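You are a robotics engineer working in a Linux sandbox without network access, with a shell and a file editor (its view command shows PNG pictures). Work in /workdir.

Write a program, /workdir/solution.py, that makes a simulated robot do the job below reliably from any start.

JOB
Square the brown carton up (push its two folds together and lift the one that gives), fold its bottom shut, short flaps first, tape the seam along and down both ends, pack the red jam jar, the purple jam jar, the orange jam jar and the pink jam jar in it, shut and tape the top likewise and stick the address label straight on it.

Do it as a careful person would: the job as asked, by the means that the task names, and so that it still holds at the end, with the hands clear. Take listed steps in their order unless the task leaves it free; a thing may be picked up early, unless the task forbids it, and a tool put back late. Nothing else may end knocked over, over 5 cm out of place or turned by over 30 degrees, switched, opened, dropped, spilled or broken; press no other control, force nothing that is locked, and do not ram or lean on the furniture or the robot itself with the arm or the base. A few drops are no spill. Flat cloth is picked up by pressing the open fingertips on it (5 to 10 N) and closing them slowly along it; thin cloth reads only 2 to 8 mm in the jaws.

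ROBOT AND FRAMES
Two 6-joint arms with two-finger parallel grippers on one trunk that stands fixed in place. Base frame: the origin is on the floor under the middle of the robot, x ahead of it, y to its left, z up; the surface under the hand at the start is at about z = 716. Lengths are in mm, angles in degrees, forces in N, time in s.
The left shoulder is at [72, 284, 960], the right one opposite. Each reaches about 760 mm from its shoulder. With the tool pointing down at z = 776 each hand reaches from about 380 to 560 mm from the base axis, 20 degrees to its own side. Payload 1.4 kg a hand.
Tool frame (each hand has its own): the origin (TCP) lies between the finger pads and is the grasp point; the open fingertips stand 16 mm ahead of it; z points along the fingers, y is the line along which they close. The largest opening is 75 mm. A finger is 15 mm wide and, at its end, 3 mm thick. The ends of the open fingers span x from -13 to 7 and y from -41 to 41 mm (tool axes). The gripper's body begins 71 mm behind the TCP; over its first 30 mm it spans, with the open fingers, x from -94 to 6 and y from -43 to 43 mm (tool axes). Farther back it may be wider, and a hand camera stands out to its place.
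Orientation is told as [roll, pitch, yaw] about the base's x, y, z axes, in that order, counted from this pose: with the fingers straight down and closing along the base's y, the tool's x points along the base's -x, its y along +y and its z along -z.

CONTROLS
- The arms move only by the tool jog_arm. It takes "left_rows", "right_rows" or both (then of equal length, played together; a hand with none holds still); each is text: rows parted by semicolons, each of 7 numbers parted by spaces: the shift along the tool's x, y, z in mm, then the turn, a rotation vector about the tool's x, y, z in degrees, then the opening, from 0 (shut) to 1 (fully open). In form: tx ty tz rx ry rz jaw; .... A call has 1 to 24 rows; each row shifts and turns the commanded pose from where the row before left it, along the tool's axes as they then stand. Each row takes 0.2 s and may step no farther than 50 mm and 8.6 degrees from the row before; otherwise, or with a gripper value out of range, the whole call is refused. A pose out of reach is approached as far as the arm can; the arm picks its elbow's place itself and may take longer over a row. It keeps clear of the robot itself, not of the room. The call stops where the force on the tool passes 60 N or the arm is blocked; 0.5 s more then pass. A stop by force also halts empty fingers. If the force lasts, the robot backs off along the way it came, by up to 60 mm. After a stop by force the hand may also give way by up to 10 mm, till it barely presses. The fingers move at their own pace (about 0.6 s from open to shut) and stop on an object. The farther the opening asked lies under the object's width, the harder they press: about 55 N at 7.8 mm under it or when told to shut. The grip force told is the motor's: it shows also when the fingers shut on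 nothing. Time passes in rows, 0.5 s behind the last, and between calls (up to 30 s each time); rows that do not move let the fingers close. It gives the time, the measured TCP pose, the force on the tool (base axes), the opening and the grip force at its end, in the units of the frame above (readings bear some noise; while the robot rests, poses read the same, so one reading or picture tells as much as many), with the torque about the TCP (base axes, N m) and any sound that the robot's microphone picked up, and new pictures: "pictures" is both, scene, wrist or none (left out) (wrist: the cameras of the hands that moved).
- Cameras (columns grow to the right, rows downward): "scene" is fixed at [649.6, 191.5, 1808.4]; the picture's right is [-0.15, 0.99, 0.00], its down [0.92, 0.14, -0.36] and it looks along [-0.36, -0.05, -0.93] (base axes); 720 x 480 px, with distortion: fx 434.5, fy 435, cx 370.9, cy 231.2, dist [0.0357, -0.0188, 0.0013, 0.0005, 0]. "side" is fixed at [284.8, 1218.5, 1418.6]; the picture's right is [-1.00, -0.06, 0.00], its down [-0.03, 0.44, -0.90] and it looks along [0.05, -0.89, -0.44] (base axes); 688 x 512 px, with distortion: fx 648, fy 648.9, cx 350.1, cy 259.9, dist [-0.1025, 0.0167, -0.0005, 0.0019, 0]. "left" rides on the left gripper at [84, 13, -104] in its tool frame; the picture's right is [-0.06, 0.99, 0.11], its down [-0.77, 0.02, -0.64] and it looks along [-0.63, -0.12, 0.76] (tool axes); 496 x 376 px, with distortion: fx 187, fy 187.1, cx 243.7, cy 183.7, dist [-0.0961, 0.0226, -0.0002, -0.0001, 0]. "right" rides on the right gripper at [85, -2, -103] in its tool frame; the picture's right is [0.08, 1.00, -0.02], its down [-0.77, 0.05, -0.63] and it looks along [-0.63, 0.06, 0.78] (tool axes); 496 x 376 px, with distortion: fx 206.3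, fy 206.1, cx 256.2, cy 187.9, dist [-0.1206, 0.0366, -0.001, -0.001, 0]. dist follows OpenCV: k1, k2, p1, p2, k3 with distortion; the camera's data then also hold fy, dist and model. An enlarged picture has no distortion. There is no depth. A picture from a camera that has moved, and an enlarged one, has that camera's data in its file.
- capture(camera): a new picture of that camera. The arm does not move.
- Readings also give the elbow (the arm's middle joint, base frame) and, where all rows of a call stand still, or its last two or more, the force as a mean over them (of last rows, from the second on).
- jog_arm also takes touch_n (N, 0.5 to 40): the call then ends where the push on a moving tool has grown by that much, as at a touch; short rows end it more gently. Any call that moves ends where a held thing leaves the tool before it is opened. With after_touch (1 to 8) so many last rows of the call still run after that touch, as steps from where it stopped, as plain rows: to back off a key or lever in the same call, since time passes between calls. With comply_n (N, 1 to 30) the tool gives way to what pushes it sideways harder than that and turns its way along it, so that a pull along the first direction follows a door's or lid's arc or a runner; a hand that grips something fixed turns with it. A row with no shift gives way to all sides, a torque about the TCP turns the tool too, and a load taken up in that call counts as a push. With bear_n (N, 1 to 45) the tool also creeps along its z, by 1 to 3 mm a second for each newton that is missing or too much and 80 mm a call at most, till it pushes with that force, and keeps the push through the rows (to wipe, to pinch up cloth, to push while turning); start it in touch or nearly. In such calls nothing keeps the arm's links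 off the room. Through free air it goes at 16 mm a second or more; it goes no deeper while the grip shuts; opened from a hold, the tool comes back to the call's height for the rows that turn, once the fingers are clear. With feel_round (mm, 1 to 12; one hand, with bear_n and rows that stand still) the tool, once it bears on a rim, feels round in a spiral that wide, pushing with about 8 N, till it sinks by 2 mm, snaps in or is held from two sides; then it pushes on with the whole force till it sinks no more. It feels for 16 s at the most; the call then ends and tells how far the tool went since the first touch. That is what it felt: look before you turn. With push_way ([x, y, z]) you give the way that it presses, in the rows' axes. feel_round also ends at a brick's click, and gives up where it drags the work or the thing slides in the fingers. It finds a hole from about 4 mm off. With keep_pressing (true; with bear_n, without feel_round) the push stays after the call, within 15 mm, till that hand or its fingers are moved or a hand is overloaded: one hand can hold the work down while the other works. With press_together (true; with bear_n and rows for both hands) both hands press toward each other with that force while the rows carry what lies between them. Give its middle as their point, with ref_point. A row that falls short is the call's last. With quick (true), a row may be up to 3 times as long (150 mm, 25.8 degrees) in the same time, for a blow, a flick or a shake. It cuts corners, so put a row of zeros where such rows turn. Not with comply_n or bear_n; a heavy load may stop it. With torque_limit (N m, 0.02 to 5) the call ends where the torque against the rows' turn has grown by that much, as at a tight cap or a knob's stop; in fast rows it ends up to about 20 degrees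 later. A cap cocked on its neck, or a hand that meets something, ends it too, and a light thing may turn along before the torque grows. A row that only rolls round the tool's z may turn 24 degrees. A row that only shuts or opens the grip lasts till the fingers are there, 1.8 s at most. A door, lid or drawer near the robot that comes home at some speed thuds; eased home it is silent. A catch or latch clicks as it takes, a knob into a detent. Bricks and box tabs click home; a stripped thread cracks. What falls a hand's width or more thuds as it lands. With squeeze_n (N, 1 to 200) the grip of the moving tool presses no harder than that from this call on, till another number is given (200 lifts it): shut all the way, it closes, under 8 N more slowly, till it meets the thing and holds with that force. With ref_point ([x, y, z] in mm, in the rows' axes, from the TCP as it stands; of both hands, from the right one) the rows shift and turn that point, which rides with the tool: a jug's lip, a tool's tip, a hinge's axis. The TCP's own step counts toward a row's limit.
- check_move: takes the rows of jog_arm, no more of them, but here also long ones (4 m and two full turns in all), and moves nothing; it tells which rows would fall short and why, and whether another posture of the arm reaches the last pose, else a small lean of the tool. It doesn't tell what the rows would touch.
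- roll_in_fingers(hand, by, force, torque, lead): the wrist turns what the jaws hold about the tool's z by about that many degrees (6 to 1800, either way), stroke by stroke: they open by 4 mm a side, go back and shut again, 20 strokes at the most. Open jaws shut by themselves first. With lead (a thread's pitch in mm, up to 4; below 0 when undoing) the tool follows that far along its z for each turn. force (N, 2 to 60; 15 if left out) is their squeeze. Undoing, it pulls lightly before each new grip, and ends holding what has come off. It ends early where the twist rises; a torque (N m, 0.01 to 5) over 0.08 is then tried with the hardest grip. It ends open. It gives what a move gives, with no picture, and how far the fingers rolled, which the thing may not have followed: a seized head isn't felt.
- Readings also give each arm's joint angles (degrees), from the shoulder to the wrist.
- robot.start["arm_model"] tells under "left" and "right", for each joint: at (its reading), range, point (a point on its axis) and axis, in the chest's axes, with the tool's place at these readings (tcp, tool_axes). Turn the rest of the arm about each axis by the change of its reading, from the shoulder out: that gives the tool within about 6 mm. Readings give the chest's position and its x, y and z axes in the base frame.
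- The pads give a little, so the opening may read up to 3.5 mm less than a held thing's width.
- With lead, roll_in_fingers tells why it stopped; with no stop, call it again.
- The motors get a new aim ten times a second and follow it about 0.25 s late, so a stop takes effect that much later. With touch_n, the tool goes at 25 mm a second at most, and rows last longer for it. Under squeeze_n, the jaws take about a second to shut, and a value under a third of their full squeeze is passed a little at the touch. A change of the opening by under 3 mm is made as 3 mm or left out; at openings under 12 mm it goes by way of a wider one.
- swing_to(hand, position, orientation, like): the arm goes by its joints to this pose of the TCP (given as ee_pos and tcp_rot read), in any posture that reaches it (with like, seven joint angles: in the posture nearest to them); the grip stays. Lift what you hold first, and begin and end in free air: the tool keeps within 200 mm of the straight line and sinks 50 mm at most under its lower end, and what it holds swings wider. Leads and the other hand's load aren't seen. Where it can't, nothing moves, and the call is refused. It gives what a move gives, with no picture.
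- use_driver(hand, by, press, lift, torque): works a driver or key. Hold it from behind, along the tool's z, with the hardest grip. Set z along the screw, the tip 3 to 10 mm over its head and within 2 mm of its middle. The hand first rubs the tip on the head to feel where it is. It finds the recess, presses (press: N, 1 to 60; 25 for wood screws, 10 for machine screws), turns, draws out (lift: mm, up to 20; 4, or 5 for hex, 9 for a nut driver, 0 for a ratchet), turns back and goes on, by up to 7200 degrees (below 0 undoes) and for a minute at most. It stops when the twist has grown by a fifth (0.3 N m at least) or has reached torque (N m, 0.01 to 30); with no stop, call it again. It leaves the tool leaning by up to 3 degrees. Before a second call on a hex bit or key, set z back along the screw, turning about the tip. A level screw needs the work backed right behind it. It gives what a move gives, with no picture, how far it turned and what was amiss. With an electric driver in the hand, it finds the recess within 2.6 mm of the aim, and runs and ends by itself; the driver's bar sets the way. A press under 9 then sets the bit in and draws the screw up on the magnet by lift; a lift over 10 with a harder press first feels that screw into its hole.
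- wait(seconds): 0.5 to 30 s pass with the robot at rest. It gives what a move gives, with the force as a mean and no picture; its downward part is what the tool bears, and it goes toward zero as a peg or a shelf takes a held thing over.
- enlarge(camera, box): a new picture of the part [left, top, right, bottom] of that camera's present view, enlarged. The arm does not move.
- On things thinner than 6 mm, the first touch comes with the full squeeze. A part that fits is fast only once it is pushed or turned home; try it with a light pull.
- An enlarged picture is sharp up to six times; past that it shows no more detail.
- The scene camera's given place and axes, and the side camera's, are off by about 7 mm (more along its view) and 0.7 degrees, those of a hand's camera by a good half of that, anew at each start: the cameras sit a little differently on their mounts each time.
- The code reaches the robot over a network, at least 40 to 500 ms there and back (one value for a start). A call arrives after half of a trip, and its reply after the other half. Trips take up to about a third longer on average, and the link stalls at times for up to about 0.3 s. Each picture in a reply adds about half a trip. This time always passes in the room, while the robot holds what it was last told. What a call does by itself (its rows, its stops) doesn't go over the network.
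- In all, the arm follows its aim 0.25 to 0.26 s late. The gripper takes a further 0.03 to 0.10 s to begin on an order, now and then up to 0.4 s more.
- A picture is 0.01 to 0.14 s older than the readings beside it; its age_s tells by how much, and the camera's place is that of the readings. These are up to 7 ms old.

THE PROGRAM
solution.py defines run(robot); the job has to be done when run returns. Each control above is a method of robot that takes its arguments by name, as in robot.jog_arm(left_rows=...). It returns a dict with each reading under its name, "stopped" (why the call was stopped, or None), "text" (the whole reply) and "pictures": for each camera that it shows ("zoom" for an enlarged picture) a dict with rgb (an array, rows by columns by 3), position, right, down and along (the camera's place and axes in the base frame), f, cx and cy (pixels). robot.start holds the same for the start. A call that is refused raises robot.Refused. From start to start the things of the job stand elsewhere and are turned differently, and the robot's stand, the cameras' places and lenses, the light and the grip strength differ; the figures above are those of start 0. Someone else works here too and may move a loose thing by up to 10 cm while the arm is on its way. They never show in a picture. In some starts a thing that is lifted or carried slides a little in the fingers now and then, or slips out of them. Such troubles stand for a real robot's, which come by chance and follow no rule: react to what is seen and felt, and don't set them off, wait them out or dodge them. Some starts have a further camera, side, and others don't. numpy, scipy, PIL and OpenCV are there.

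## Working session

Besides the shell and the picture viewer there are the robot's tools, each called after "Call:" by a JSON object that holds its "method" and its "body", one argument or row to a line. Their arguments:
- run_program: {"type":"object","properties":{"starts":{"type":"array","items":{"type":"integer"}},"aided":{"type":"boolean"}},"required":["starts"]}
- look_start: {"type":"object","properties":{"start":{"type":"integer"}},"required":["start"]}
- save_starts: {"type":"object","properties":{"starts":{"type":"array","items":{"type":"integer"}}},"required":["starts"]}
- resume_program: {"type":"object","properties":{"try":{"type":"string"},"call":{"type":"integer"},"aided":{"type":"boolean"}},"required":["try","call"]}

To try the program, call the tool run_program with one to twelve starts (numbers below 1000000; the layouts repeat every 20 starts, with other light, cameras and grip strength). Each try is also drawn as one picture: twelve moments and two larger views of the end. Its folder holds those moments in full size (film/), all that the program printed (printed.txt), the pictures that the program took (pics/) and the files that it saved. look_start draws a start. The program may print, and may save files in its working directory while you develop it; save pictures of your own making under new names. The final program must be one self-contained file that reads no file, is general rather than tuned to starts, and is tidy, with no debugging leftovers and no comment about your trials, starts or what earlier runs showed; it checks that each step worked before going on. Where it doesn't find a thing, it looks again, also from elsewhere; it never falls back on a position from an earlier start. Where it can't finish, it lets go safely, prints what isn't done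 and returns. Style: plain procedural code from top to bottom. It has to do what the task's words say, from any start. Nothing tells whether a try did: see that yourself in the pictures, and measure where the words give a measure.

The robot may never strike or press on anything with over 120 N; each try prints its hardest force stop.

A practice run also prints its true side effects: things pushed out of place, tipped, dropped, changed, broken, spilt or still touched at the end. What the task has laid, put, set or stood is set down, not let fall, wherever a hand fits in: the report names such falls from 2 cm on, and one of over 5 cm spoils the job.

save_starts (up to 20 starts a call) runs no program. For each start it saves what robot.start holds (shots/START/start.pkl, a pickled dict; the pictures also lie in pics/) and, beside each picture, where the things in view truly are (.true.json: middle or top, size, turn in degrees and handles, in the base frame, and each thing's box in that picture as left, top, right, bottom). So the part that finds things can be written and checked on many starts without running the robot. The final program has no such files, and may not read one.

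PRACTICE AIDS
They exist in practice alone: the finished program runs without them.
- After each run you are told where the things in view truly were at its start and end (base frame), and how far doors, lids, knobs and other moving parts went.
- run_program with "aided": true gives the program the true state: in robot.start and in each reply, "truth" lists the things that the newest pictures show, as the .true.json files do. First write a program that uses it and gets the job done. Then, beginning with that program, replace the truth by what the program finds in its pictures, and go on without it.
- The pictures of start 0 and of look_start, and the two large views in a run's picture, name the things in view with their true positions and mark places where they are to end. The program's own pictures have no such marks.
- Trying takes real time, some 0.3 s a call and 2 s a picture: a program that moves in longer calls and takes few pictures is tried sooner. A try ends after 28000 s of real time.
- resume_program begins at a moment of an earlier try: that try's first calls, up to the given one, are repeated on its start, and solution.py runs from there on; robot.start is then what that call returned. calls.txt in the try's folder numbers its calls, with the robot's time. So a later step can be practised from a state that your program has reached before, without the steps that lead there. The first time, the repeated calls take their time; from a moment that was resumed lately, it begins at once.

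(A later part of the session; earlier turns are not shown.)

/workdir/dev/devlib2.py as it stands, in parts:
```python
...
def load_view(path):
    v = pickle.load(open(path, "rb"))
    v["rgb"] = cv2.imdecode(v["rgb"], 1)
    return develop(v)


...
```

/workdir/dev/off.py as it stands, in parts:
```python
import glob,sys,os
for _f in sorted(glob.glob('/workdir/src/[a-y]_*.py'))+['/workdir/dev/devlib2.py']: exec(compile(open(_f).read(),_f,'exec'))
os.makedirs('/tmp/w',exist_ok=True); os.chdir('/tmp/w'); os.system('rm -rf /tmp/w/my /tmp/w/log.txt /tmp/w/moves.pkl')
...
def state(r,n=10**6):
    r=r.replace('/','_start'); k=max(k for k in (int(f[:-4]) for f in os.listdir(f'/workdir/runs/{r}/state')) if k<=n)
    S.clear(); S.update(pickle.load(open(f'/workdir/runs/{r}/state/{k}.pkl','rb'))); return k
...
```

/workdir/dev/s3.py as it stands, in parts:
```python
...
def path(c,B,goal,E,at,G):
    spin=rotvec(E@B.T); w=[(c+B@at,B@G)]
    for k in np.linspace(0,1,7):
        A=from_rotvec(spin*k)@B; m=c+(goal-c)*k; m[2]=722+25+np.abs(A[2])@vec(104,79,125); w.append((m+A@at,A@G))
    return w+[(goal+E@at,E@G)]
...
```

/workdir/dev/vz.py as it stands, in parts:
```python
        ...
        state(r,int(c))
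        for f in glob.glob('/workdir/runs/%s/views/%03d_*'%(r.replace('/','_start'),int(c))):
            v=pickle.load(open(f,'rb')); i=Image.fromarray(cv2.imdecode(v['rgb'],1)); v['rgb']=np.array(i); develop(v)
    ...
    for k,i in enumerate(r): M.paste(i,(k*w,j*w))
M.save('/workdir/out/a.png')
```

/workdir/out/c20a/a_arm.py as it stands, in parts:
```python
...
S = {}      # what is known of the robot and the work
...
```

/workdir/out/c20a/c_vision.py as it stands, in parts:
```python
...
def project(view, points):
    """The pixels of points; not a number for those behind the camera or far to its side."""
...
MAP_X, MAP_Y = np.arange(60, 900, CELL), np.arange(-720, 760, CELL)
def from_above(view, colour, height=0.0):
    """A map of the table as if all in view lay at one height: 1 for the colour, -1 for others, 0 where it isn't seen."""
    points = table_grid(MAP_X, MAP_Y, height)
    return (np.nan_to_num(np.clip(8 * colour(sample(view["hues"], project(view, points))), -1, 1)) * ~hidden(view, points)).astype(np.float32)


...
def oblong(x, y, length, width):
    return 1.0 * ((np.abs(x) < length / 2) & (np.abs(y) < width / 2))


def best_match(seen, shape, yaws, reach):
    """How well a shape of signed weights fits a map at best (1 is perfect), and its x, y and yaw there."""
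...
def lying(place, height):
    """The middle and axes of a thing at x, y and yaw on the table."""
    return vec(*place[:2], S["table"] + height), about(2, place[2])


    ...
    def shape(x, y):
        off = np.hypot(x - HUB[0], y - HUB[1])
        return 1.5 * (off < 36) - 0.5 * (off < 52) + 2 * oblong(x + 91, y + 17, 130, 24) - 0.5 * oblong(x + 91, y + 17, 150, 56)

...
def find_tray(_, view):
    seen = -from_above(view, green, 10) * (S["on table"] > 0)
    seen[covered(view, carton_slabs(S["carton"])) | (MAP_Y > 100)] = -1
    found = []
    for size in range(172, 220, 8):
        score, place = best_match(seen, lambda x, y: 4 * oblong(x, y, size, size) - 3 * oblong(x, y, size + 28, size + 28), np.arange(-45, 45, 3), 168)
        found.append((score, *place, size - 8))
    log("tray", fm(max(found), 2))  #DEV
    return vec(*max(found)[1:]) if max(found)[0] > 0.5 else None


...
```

```bash
cd /workdir; cat src/h_tape.py; dev/f 110 125 1 14 14 | cut -c1-1500; ls runs/110_start125/views | awk -F_ '$1>240 && $1<300' | tr '\n' ' '
```

```text
# ---------------------------------------------------------------- the tape gun

def gun_grasp(for_taping, jaw):
    """The left hand on the gun's handle. For taping it has to sit the other way round, for which the gun must lie across the arm's way."""
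    point, R = (vec(-44, -17, -3), lean(X, 8, X)) if for_taping else (vec(-44, -17, 5), lean(X, 3, -X))
    return [hold("left", point, R, jaw, at=0 * X)]


def gun_in_hand(for_taping):
    """The gun's frame in the tool's axes, as a grasp should leave it."""
    _, point, R, *_ = gun_grasp(for_taping, 0.0)[0]
    return -point @ R, R.T


def see_gun(robot):
    S["gun"] = search(robot, "tape gun", find_gun, "left")
    S["things"]["gun"] = gun_boxes(S["gun"])
    return lying(S["gun"], GUN_HEIGHT)


def slide_gun(robot, by):
    """Slides the gun under a fingertip on its hub, for places where the robot's beam is in the way of a grasp."""
    def finger(along=0.0, down=0.0, onward=0.0):
        middle, A = lying(S["gun"], GUN_HEIGHT)
        point = middle + A @ HUB + 26 * UP + by * along - 12 * unit(by)
        return [hold("left", point, outward("left", point), 0.0, unit(by) * onward - UP * down)]

    reach(robot, ROOM, shifted(finger(), 70 * UP))
    see_gun(robot)
    reach(robot, ROOM, shifted(finger(), 70 * UP))
    work(robot, ROOM, shifted(finger(), 30 * UP), finger(), finger(0, 20), finger(0, 20, 12), finger(1, 20, 12), finger(1, 15), finger(1),
         shifted(finger(1), 70 * UP), step=9)
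    peek_gun(robot, "slid")  #DEV
    see_gun(robot)


def short_of_room(place):
    """How much farther out than at a place the gun has to lie for the hand to get round its handle."""
    return next((out for out in range(0, 100, 5) if ease(moved(lying(place + out * X, GUN_HEIGHT), gun_grasp(False, 1.0)), S["things"]) > 8), 0)


def take_gun(robot, for_taping):
    if not for_taping and short_of_room(S["gun"]):
        slide_gun(robot, (short_of_room(S["gun"]) + 15) * X)
    around = gun_grasp(for_taping, 1.0)
    frame = approach(robot, lying(S["gun"], GUN_HEIGHT), shifted(around, 75 * UP), see_gun)
    work(robot, frame, shifted(around, 50 * UP), around)
    grip(robot, 0.0)
    if not 12 < opening("left") < 32:
        raise Trouble("the tape gun was missed")
    S["in hand"] = origin, A = gun_in_hand(for_taping)
    S["things"].pop("gun")
    take_up(frame, gun_grasp(for_taping, 0.0), np.column_stack([origin + GUN_BALLS[:, :3] @ A.T, GUN_BALLS[:, 3]]), 4, origin + A @ vec(16, -15, 0))
    work(robot, frame, shifted(gun_grasp(for_taping, 0.0), 40 * UP))
    peek_gun(robot, "taken")  #DEV


def lay_gun(robot, for_taping, place):
    frame = lying(place, GUN_HEIGHT)
    reach(robot, frame, shifted(gun_grasp(for_taping, 0.0), 40 * UP), step=22)
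    work(robot, frame, gun_grasp(for_taping, 0.0), step=8)
    let_loose("left")
    work(robot, frame, gun_grasp(for_taping, 0.0))
    grip(robot, 0.8)
    work(robot, frame, shifted(gun_grasp(for_taping, 0.8), 75 * UP))
    S["gun"], S["things"]["gun"] = place, gun_boxes(place)
    peek_gun(robot, "laid")  #DEV


def roller_hold(x, z, slant, push=0 * X, y=0.0):
    """The gun with its roller at a place over the seam, its nose slanting down and back."""
    origin, A = S["in hand"]
    nose, back = -vec(cos(slant), 0, sin(slant)), vec(-sin(slant), 0, cos(slant))
    return [hold("left", vec(x, y, z), np.column_stack([nose, back, np.cross(nose, back)]) @ A.T, 0.0, vec(*push), origin + A @ (ROLLER + vec(0, -2.5, 2)))]


def tape_ran():
    """Whether tape was heard to come off the roll, and not to part, since this was last asked."""
    heard, S["heard"] = S["heard"], []
    return "rip" in heard and "snap" not in heard


def tape_near_half(robot, frame):
    """Rolls the tape up the near wall and on to the middle of the seam.
    Gives the carton's frame as the roller felt it, and whether the tape ran on the wall and on the seam."""
    home_in(robot, frame, roller_hold(-100, 90, 76, y=70) + roller_hold(-135, 75, 74, y=35), step=15)
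    home_in(robot, frame, roller_hold(-135, 45, 76, y=20) + roller_hold(-134, 8, 78))
    frame = home_in(robot, frame, roller_hold(-121, 8, 82) + roller_hold(-115.5, 8, 82, (5, 0, 0)), X)
    peek_gun(robot, "press", frame)  #DEV
    S["heard"].clear()
    home_in(robot, frame, roller_hold(-115.5, 20, 82, (5.5, 0, 1)) + roller_hold(-115.5, 42, 80, (5, 0, 1))
            + roller_hold(-112, 60, 75, (3, 0, 0.5)) + roller_hold(-90, 66, 73), step=6)
    on_wall = (S["heard"][-2:] == ["rip"] * 2) | tape_ran()
    frame = home_in(robot, frame, roller_hold(-87, 62, 74, (0.5, 0, -6)) + roller_hold(-42, 62, 76, (0.5, 0, -6)), UP, step=6)
    peek_gun(robot, "half", frame)  #DEV
    return frame, on_wall, tape_ran()


def tape_far_half(robot, frame):
    """Rolls the tape on to the seam's end and down the far wall, and tips the gun till its blade cuts. Tells whether it did."""
    frame = home_in(robot, frame, roller_hold(30, 62, 65, (0.5, 0, -6)) + roller_hold(55, 62, 50, (0.5, 0, -6)), UP, degrees=3)
    home_in(robot, frame, roller_hold(88, 62, 32, (0, 0, -5)) + roller_hold(108, 62, 30, (0, 0, -2)) + roller_hold(124, 56, 30) + roller_hold(124, 40, 30), degrees=3)
    on_top = tape_ran()
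    frame = home_in(robot, frame, roller_hold(115.5, 39, 32, (-5, 0, -1)), X)
    peek_gun(robot, "wall", frame)  #DEV
    S["heard"] = [sound for sound in S["heard"] if sound != "rip"]
    work(robot, frame, roller_hold(115.5, 24, 32, (-5, 0, -1)), step=8)
    whole = on_top and "snap" not in S["heard"]
    home_in(robot, frame, roller_hold(115.5, 10, 32, (-5, 0, -1)))
    whole, S["heard"] = whole and S["heard"][:1] == ["rip"], S["heard"][-1:]
    for slant in (50, 56, 62, 68):
        if "snap" not in S["heard"]:
            work(robot, frame, roller_hold(115.5, 12, slant, (-5, 0, -1)), step=8, degrees=3)
    peek_gun(robot, "cut", frame)  #DEV
    work(robot, frame, roller_hold(115.5, 12, 50), roller_hold(140, 15, 45), roller_hold(140, 100, 45), step=8)
    return whole and "snap" in S["heard"]


def tape_seam(robot):
    """Lays one strip of tape up the near wall, along the seam and down the far wall. The right hand holds the carton and makes way for it."""
    making_way = [seam_holder(16), seam_holder(0), shifted(seam_holder(0), vec(8, -10, 15)), shifted(side_holder(0), vec(20, 0, 15)), side_holder(0), side_holder(14)]
    for off in (0, 0, 6, -6):
        middle, A = see_standing(robot, (), ("left",))
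        take_gun(robot, True)
        reach(robot, (middle, A), roller_hold(-60, 100, 78, y=170), step=25)
        frame, whole, on_seam = tape_near_half(robot, (middle + off * A[:, 1], A))
        if on_seam:
            work(robot, (middle, A), *making_way, step=8)
            whole &= tape_far_half(robot, frame)
            work(robot, frame, roller_hold(20, 150, 60, y=170), step=25)
        else:
            work(robot, frame, roller_hold(-42, 62, 76), roller_hold(-42, 100, 90), roller_hold(-60, 100, 78, y=170))
        lay_gun(robot, True, S["park"])
        if on_seam and whole:
            return work(robot, frame, side_holder(0), shifted(side_holder(0), vec(0, -50, 70)))
        if on_seam:
            work(robot, see_standing(robot, (), ("left",)), *making_way[::-1], step=8)
    raise Trouble("the tape did not run from end to end")


# ---------------------------------------------------------------- turning the carton over

def turn_over(robot):
    """Lifts the carton by two points under its middle of mass, so that its bottom swings down, and sets it down on that."""
    frame = approach(robot, carton_frame(), wall_clamp(-25, 90, 0, 40), see_standing)
    goal = lying(S["spot"], 0)
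    work(robot, frame, wall_clamp(-25, -60, 0, 30), wall_clamp(-25, -60, 0), wall_clamp(-25, -60, 5), step=10)
    work(robot, goal, wall_clamp(-45, 190, 5, 0, 0.5), step=10)
    robot.wait(seconds=3)
    work(robot, goal, wall_clamp(-45, 165, 5), wall_clamp(-10, 140, 5), wall_clamp(25, 106, 5), step=6)
    work(robot, goal, wall_clamp(25, 110, 0), wall_clamp(25, 115, 0, 35), wall_clamp(25, 230, 0, 45))
    note_carton(resting(lying(S["spot"], ON_BOTTOM)[0], (S["spot"][2], 90, 0), 90, 90, np.zeros(4)))
    watch_carton(robot)
    frame, feeler = see_standing(robot), [hold("right", vec(-35, -20, ON_FLAPS - 18), lean(X, 15, -X))]
    swing(robot, aside("left"))
    reach(robot, frame, shifted(feeler, 60 * UP))
    work(robot, frame, feeler, step=8)
    shut = lag_of(frame, *feeler)[2] < -11
    log("feeler", fm(lag_of(frame, *feeler)))  #DEV
    work(robot, frame, shifted(feeler, 60 * UP))
    if shut:
        note_carton(resting(frame[0] + (ON_FLAPS - ON_BOTTOM) * UP, (S["carton"][YAW], 90, 0), 90, 0, np.full(4, 90)))
        raise Trouble("the carton has not turned over")


# ---------------------------------------------------------------- where to work

def work_spot():
    """Where on the table the standing carton can be folded, taped and turned over."""
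    S["in hand"] = gun_in_hand(True)
    stages = [[far_pinch(0.7)], shifted([near_folder(0, 0)], -30 * X), shifted([left_folder(0, 0)], 30 * Y), shifted(right_bender(0, 0.6), 0, 30),
              right_bender(46, 0.0), [both_holder(5), near_holder(90, 6)], [left_folder(90, 11), right_finger(90, 9, 50)], side_holder(14)]
    stages += [roller_hold(*at) for at in ((-130, 75, 78, 0 * X, 35), (-125, 5, 82), (-20, 62, 76), (128, 62, 30), (128, -3, 32), (115, -3, 54))]
    stages += [roller_hold(*at) + seam_holder(16) for at in ((-113, 48, 79), (-134, 8, 78))]
    stages = [moved((height * UP, np.eye(3)), stage) for height in (ON_FLAPS, ON_BOTTOM) for stage in stages]
    bulk = grid(np.linspace(-104, 104, 5), np.linspace(-79, 79, 4), (0, 60, 170), [10])
    places = grid(np.arange(380, 480, 10), np.arange(-130, 170, 10), np.arange(16, 50, 4))
    return best_place(places, bulk, stages, ("carton",), norm((places - (425, -40, 28)) * (1, 0.4, 3)) / 10)


def gun_park():
    """Where the gun can lie across the left arm's way, clear of the carton as it is squared up and as it stands."""
    bulk = np.vstack([GUN_BALLS + (0, 0, GUN_HEIGHT, 0), [(*point, 0) for point in (HUB, ROLLER, vec(-10, -15, 0))]])
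    stages = [shifted(gun_grasp(for_taping, 0.8), height * UP) for for_taping in (False, True) for height in (GUN_HEIGHT, 100)]
    places = grid(np.arange(200, 620, 16), np.arange(100, 640, 16), np.r_[-132:-30:8, 40:140:8])
    del S["things"]["gun"]
    middle, A = lying(squaring_place()[0], 60)
    S["things"]["work"] = [(middle + 20 * A[:, 0], A, vec(235, 130, 60)), (*lying(S["spot"] - (0, 0, 6), 100), vec(125, 100, 100))]
    best = best_place(places, bulk, stages, (), norm(places - S["gun"]) / 40, -10)
    S["things"].update(work=[], gun=gun_boxes(S["gun"]))
    return best
[230] >> heard: rip
[230] @ press roller (-116,1,8) F (4,-1,0) R (18,9,50)
[231] >> heard: rip
[232] >> heard: rip, rip
[232] @ half roller (-47,1,62) F (1,0,-6) R (18,9,51)
[235] >> heard: rip, rip, rip, rip
[236] >> heard: rip, rip
[238] >> heard: rip
[238] @ wall roller (115,0,38) F (-4,0,1) R (2,-50,54)
[240] >> heard: rip
[241] >> heard: snap
[241] @ cut roller (110,6,5) F (-5,-1,1) R (2,-50,54)
[244] >> heard: thud
[244] >> stopped in row 10 (left hand): the held thing left the tool; the commanded pose is now the measured one
[244] TROUBLE stopped in row 10 (left hand): the held thing left the tool; the commanded pose is now the measured one tape_seam:1981 lay_gun:1908 reac
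[254] see 3 (374,82,849) y32 sk91 (89,90,90,90) (0.66,0.58,0.66,0.54) 
[257] see 3 (374,82,849) y32 sk91 (88,90,90,90) (0.66,0.51,0.64,0.62,0.66,0.46,0.46,0.50,0.47,0.46,0.58,0.47,0.58,0.60,0.58,0.58,0.47,0.60,0.57,0.58,0
[260] see 3 (374,82,849) y32 sk91 (88,90,90,90) (0.66,0.61,0.62,0.64,0.66,0.53,0.51,0.55,0.51,0.53,0.63,0.58,0.60,0.61,0.63,0.65,0.61,0.63,0.63,0.65,0
[263] see 3 (374,82,849) y32 sk91 (87,90,90,90) (0.65,0.59,0.63,0.64,0.65,0.47,0.47,0.48,0.45,0.47,0.57,0.47,0.61,0.60,0.58,0.58,0.47,0.59,0.60,0.58,0
[267] see 3 (375,81,849) y32 sk91 (87,90,90,90) (0.64,0.65) 
[271] see 3 (375,82,849) y32 sk90 (87,90,90,90) (0.77,0.77) 
[273] flat (9,4,1)
[275] see 2 (372,86,849) y32 sk90 (87,90,90,90) (0.63,0.63) 
[278] fold 88 F4.0 lag 0 F(0,0,0) F(3,3,-16)
[281] see 1 (370,88,849) y32 sk90 (90,90,90,90) (0.65,0.64) 
[283] seam 5 3
[284] @ held L(365,95,245) F(0,0,0) g0 R(429,39,175) F(0,3,-17) g0
[285] see 1 (370,88,849) y32 sk90 (90,90,90,90) (0.63,0.63) 
[298] TROUBLE the tape gun was not found tape_seam:1972 take_gun:1894 approach:1210 see_gun:1864 search:1059
252_scene.pkl 253_left.pkl 254_right.pkl 255_scene.pkl 256_left.pkl 257_right.pkl 258_scene.pkl 259_left.pkl 260_right.pkl 261_scene.pkl 262_left.pkl 263_right.pkl 265_scene.pkl 266_left.pkl 267_right.pkl 269_scene.pkl 270_left.pkl 271_right.pkl 274_scene.pkl 275_left.pkl 281_scene.pkl 285_scene.pkl 287_scene.pkl 289_scene.pkl 291_left.pkl 292_scene.pkl 294_left.pkl 295_scene.pkl 297_left.pkl 298_scene.pkl 
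```

View /workdir/runs/110_start125/film.png

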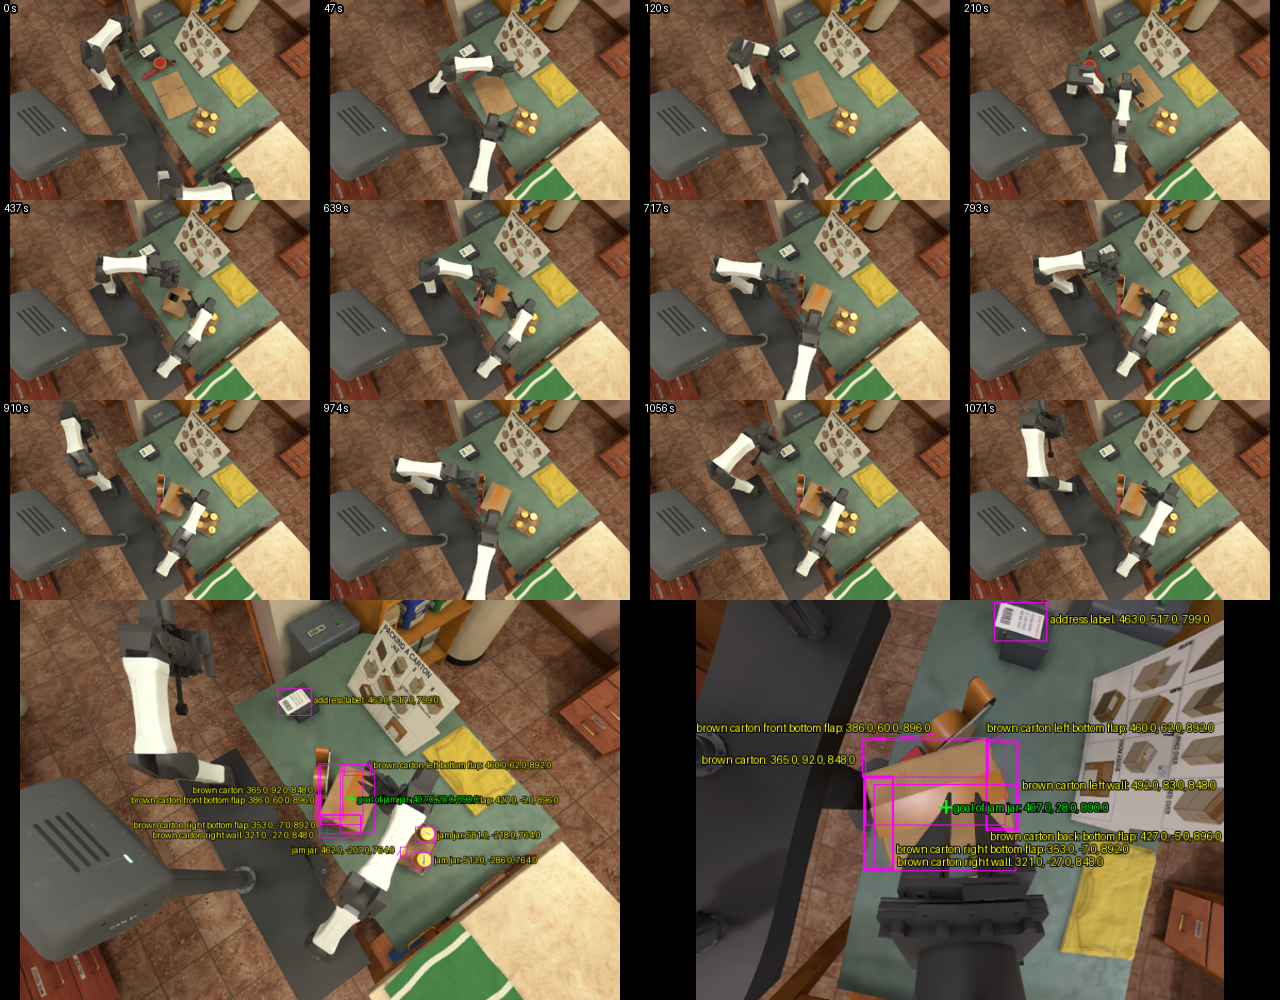

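```bash
cd /workdir && ls runs/091_start60/views | awk -F_ '$1>338 && $1<400' | tr '\n' ' '; cat > /tmp/g1.py <<'E'
import sys; sys.path.insert(0,'/workdir/dev')
from off import *
ims=[]
def crop(r,n):
    state(r,n); f=glob.glob('/workdir/runs/%s/views/%03d_*'%(r.replace('/','_start'),n))[0]; v=load_view(f)
    m=from_above(v,red,30)*(S['on table']>-30)*(MAP_Y>0)
    sc,p=best_match(m,lambda x,y:3*oblong(x,y,130,24)-oblong(x,y,150,50),np.arange(0,180,10),90)
    c=lying(p,30)[0]; px=project(v,c+230*np.vstack([np.eye(3)[:2],-np.eye(3)[:2]])@v['axes'].T)
    h,w=v['rgb'].shape[:2]
    if v['camera']!='scene' or not np.isfinite(px).all(): a,b=(0,0),(w,h)
    else: a,b=np.clip([px.min(0),px.max(0)],0,(w,h)).astype(int)
    im=cv2.resize(v['rgb'][a[1]:b[1],a[0]:b[0],::-1],(420,330)); cv2.putText(im,'%s %d %.2f'%(r,n,sc),(4,14),0,.5,(0,255,255)); ims.append(im)
for a in sys.argv[1:]:
    r,ns=a.split(':')
    for n in ns.split(','): crop(r,int(n))
while len(ims)%3: ims.append(ims[0]*0)
cv2.imwrite('/workdir/out/a.png',np.vstack([np.hstack(ims[k:k+3]) for k in range(0,len(ims),3)]))
E
grep -A14 "def peek_gun" dev/devlib2.py; grep " gun " runs/110_start125/log.txt | head -3; python3 /tmp/g1.py 110/125:252,253,266,291,294,275
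```

```text
347_scene.pkl 348_left.pkl 349_right.pkl 350_scene.pkl 351_left.pkl 352_right.pkl 353_scene.pkl 354_left.pkl 355_right.pkl 356_scene.pkl 357_left.pkl 358_right.pkl 359_scene.pkl 360_left.pkl 361_right.pkl 363_scene.pkl 364_left.pkl 365_right.pkl 367_scene.pkl 368_left.pkl 369_right.pkl 372_scene.pkl 373_left.pkl 377_scene.pkl 380_scene.pkl 384_scene.pkl 385_left.pkl 386_scene.pkl 389_scene.pkl 392_scene.pkl 394_left.pkl 396_left.pkl def peek_gun(robot, tag, frame=None):
    o = []
    if DEV.get("peek", True) and "truth" in robot.start:
        DEV["truths"] = [look(robot, "left" if frame is None else "scene")["truth"]]
        t = truth("red tape gun")
        if t: o = ["gun", fm(t["centre"]), "y%.0f t%.0f" % (t["yaw"], t["tilt"])]
        c = best_true(S["carton"]) if t and frame is not None else None
        if c is not None:
            C, m = about(2, c[YAW]), carton_slabs(np.nan_to_num(c))[0][:4].mean(axis=0)
            o = ["gun", fm((t["centre"] - m) @ C - 3 * Y), "y%.0f t%.0f" % (wrap(t["yaw"] - c[YAW], 180), t["tilt"]), "carton", fm((m - frame[0]) @ frame[1]), "y%.0f" % (c[YAW] - S["carton"][YAW])]
        if t and len(S["load"]["left"][0]):
            p, R = pose("left"); o += ["in hand", fm(S["in hand"][1].T @ (R.T @ (t["centre"] - p) - S["in hand"][0]))]
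    if frame is not None:
        at = S["in hand"][0] + S["in hand"][1] @ (ROLLER + vec(0, -2.5, 2))
        o += ["roller", fm((fingertip("left", at) - frame[0]) @ frame[1]), "F", fm(felt("left", at) @ frame[1]), "R", fm((fingertip("right") - frame[0]) @ frame[1])]
[61] gun (459.7,366.3,1.2) 0.81 0.90 0.15
[63] ===== 1 lay the tape gun ready 103
[68] gun (459.7,366.3,1.2) 0.81 0.90 0.16
```

View /workdir/out/a.png

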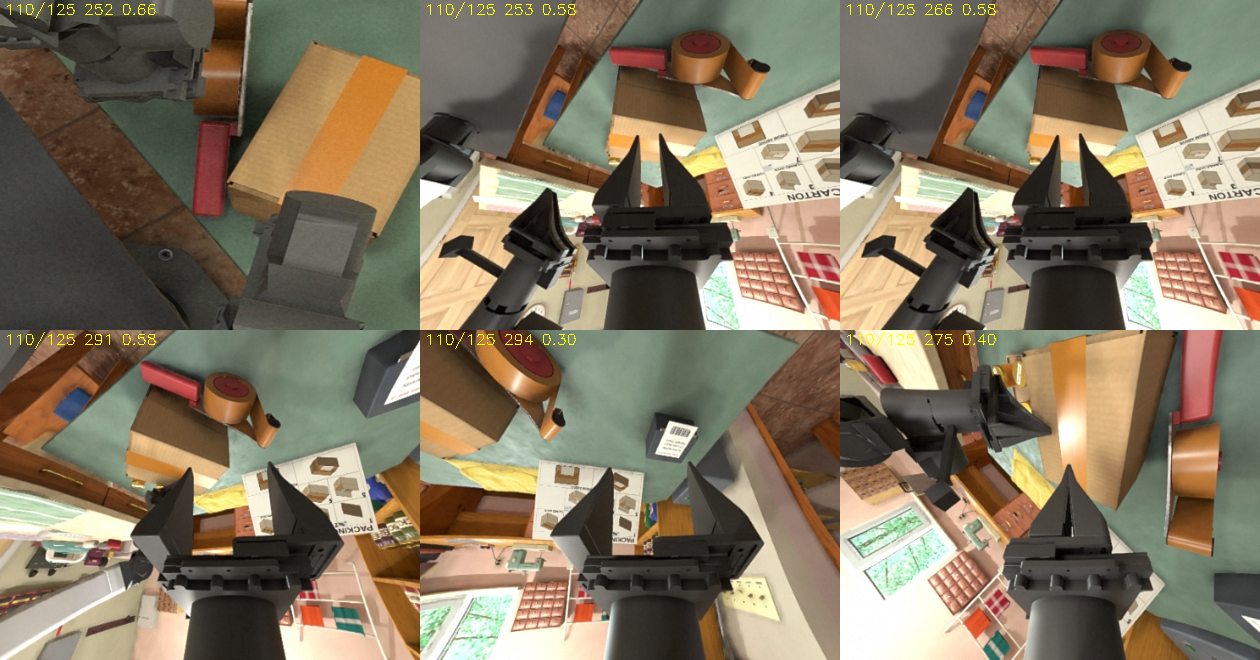

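```bash
cd /workdir && python3 /tmp/g1.py 091/60:347,348,385,392,394,396; grep "TROUBLE\|=====" runs/091_start60/log.txt | cut -c1-200 | tail -6; python3 - <<'E'
import json
for t in json.load(open('/workdir/shots/0/pics/000_scene.true.json')) if isinstance(json.load(open('/workdir/shots/0/pics/000_scene.true.json')),list) else json.load(open('/workdir/shots/0/pics/000_scene.true.json')).get('things'):
    if 'gun' in t['name']: print(t)
E
```

```text
[135] ===== 3 stand the carton up 499
[148] ===== 4 shut and tape the bottom 544
[257] TROUBLE row 1 (row 1: the arm would meet the other arm; short by 21.0 mm and 0.0 degrees) shut_and_tape:2220 tape_seam:1907 tape_near_half:1870 home_in:1160 work:1148 move:378 play:263
[338] TROUBLE stopped in row 16 (left hand): the held thing left the tool; the commanded pose is now the measured one shut_and_tape:2220 tape_seam:1906 reach:1143 swing:476 follow:447 play:263
[396] TROUBLE the tape gun was not found shut_and_tape:2220 tape_seam:1905 take_gun:1829 approach:1181 see_gun:1799 search:1044
[453] TROUBLE the tape gun was not found shut_and_tape:2220 tape_seam:1905 take_gun:1829 approach:1181 see_gun:1799 search:1044
```

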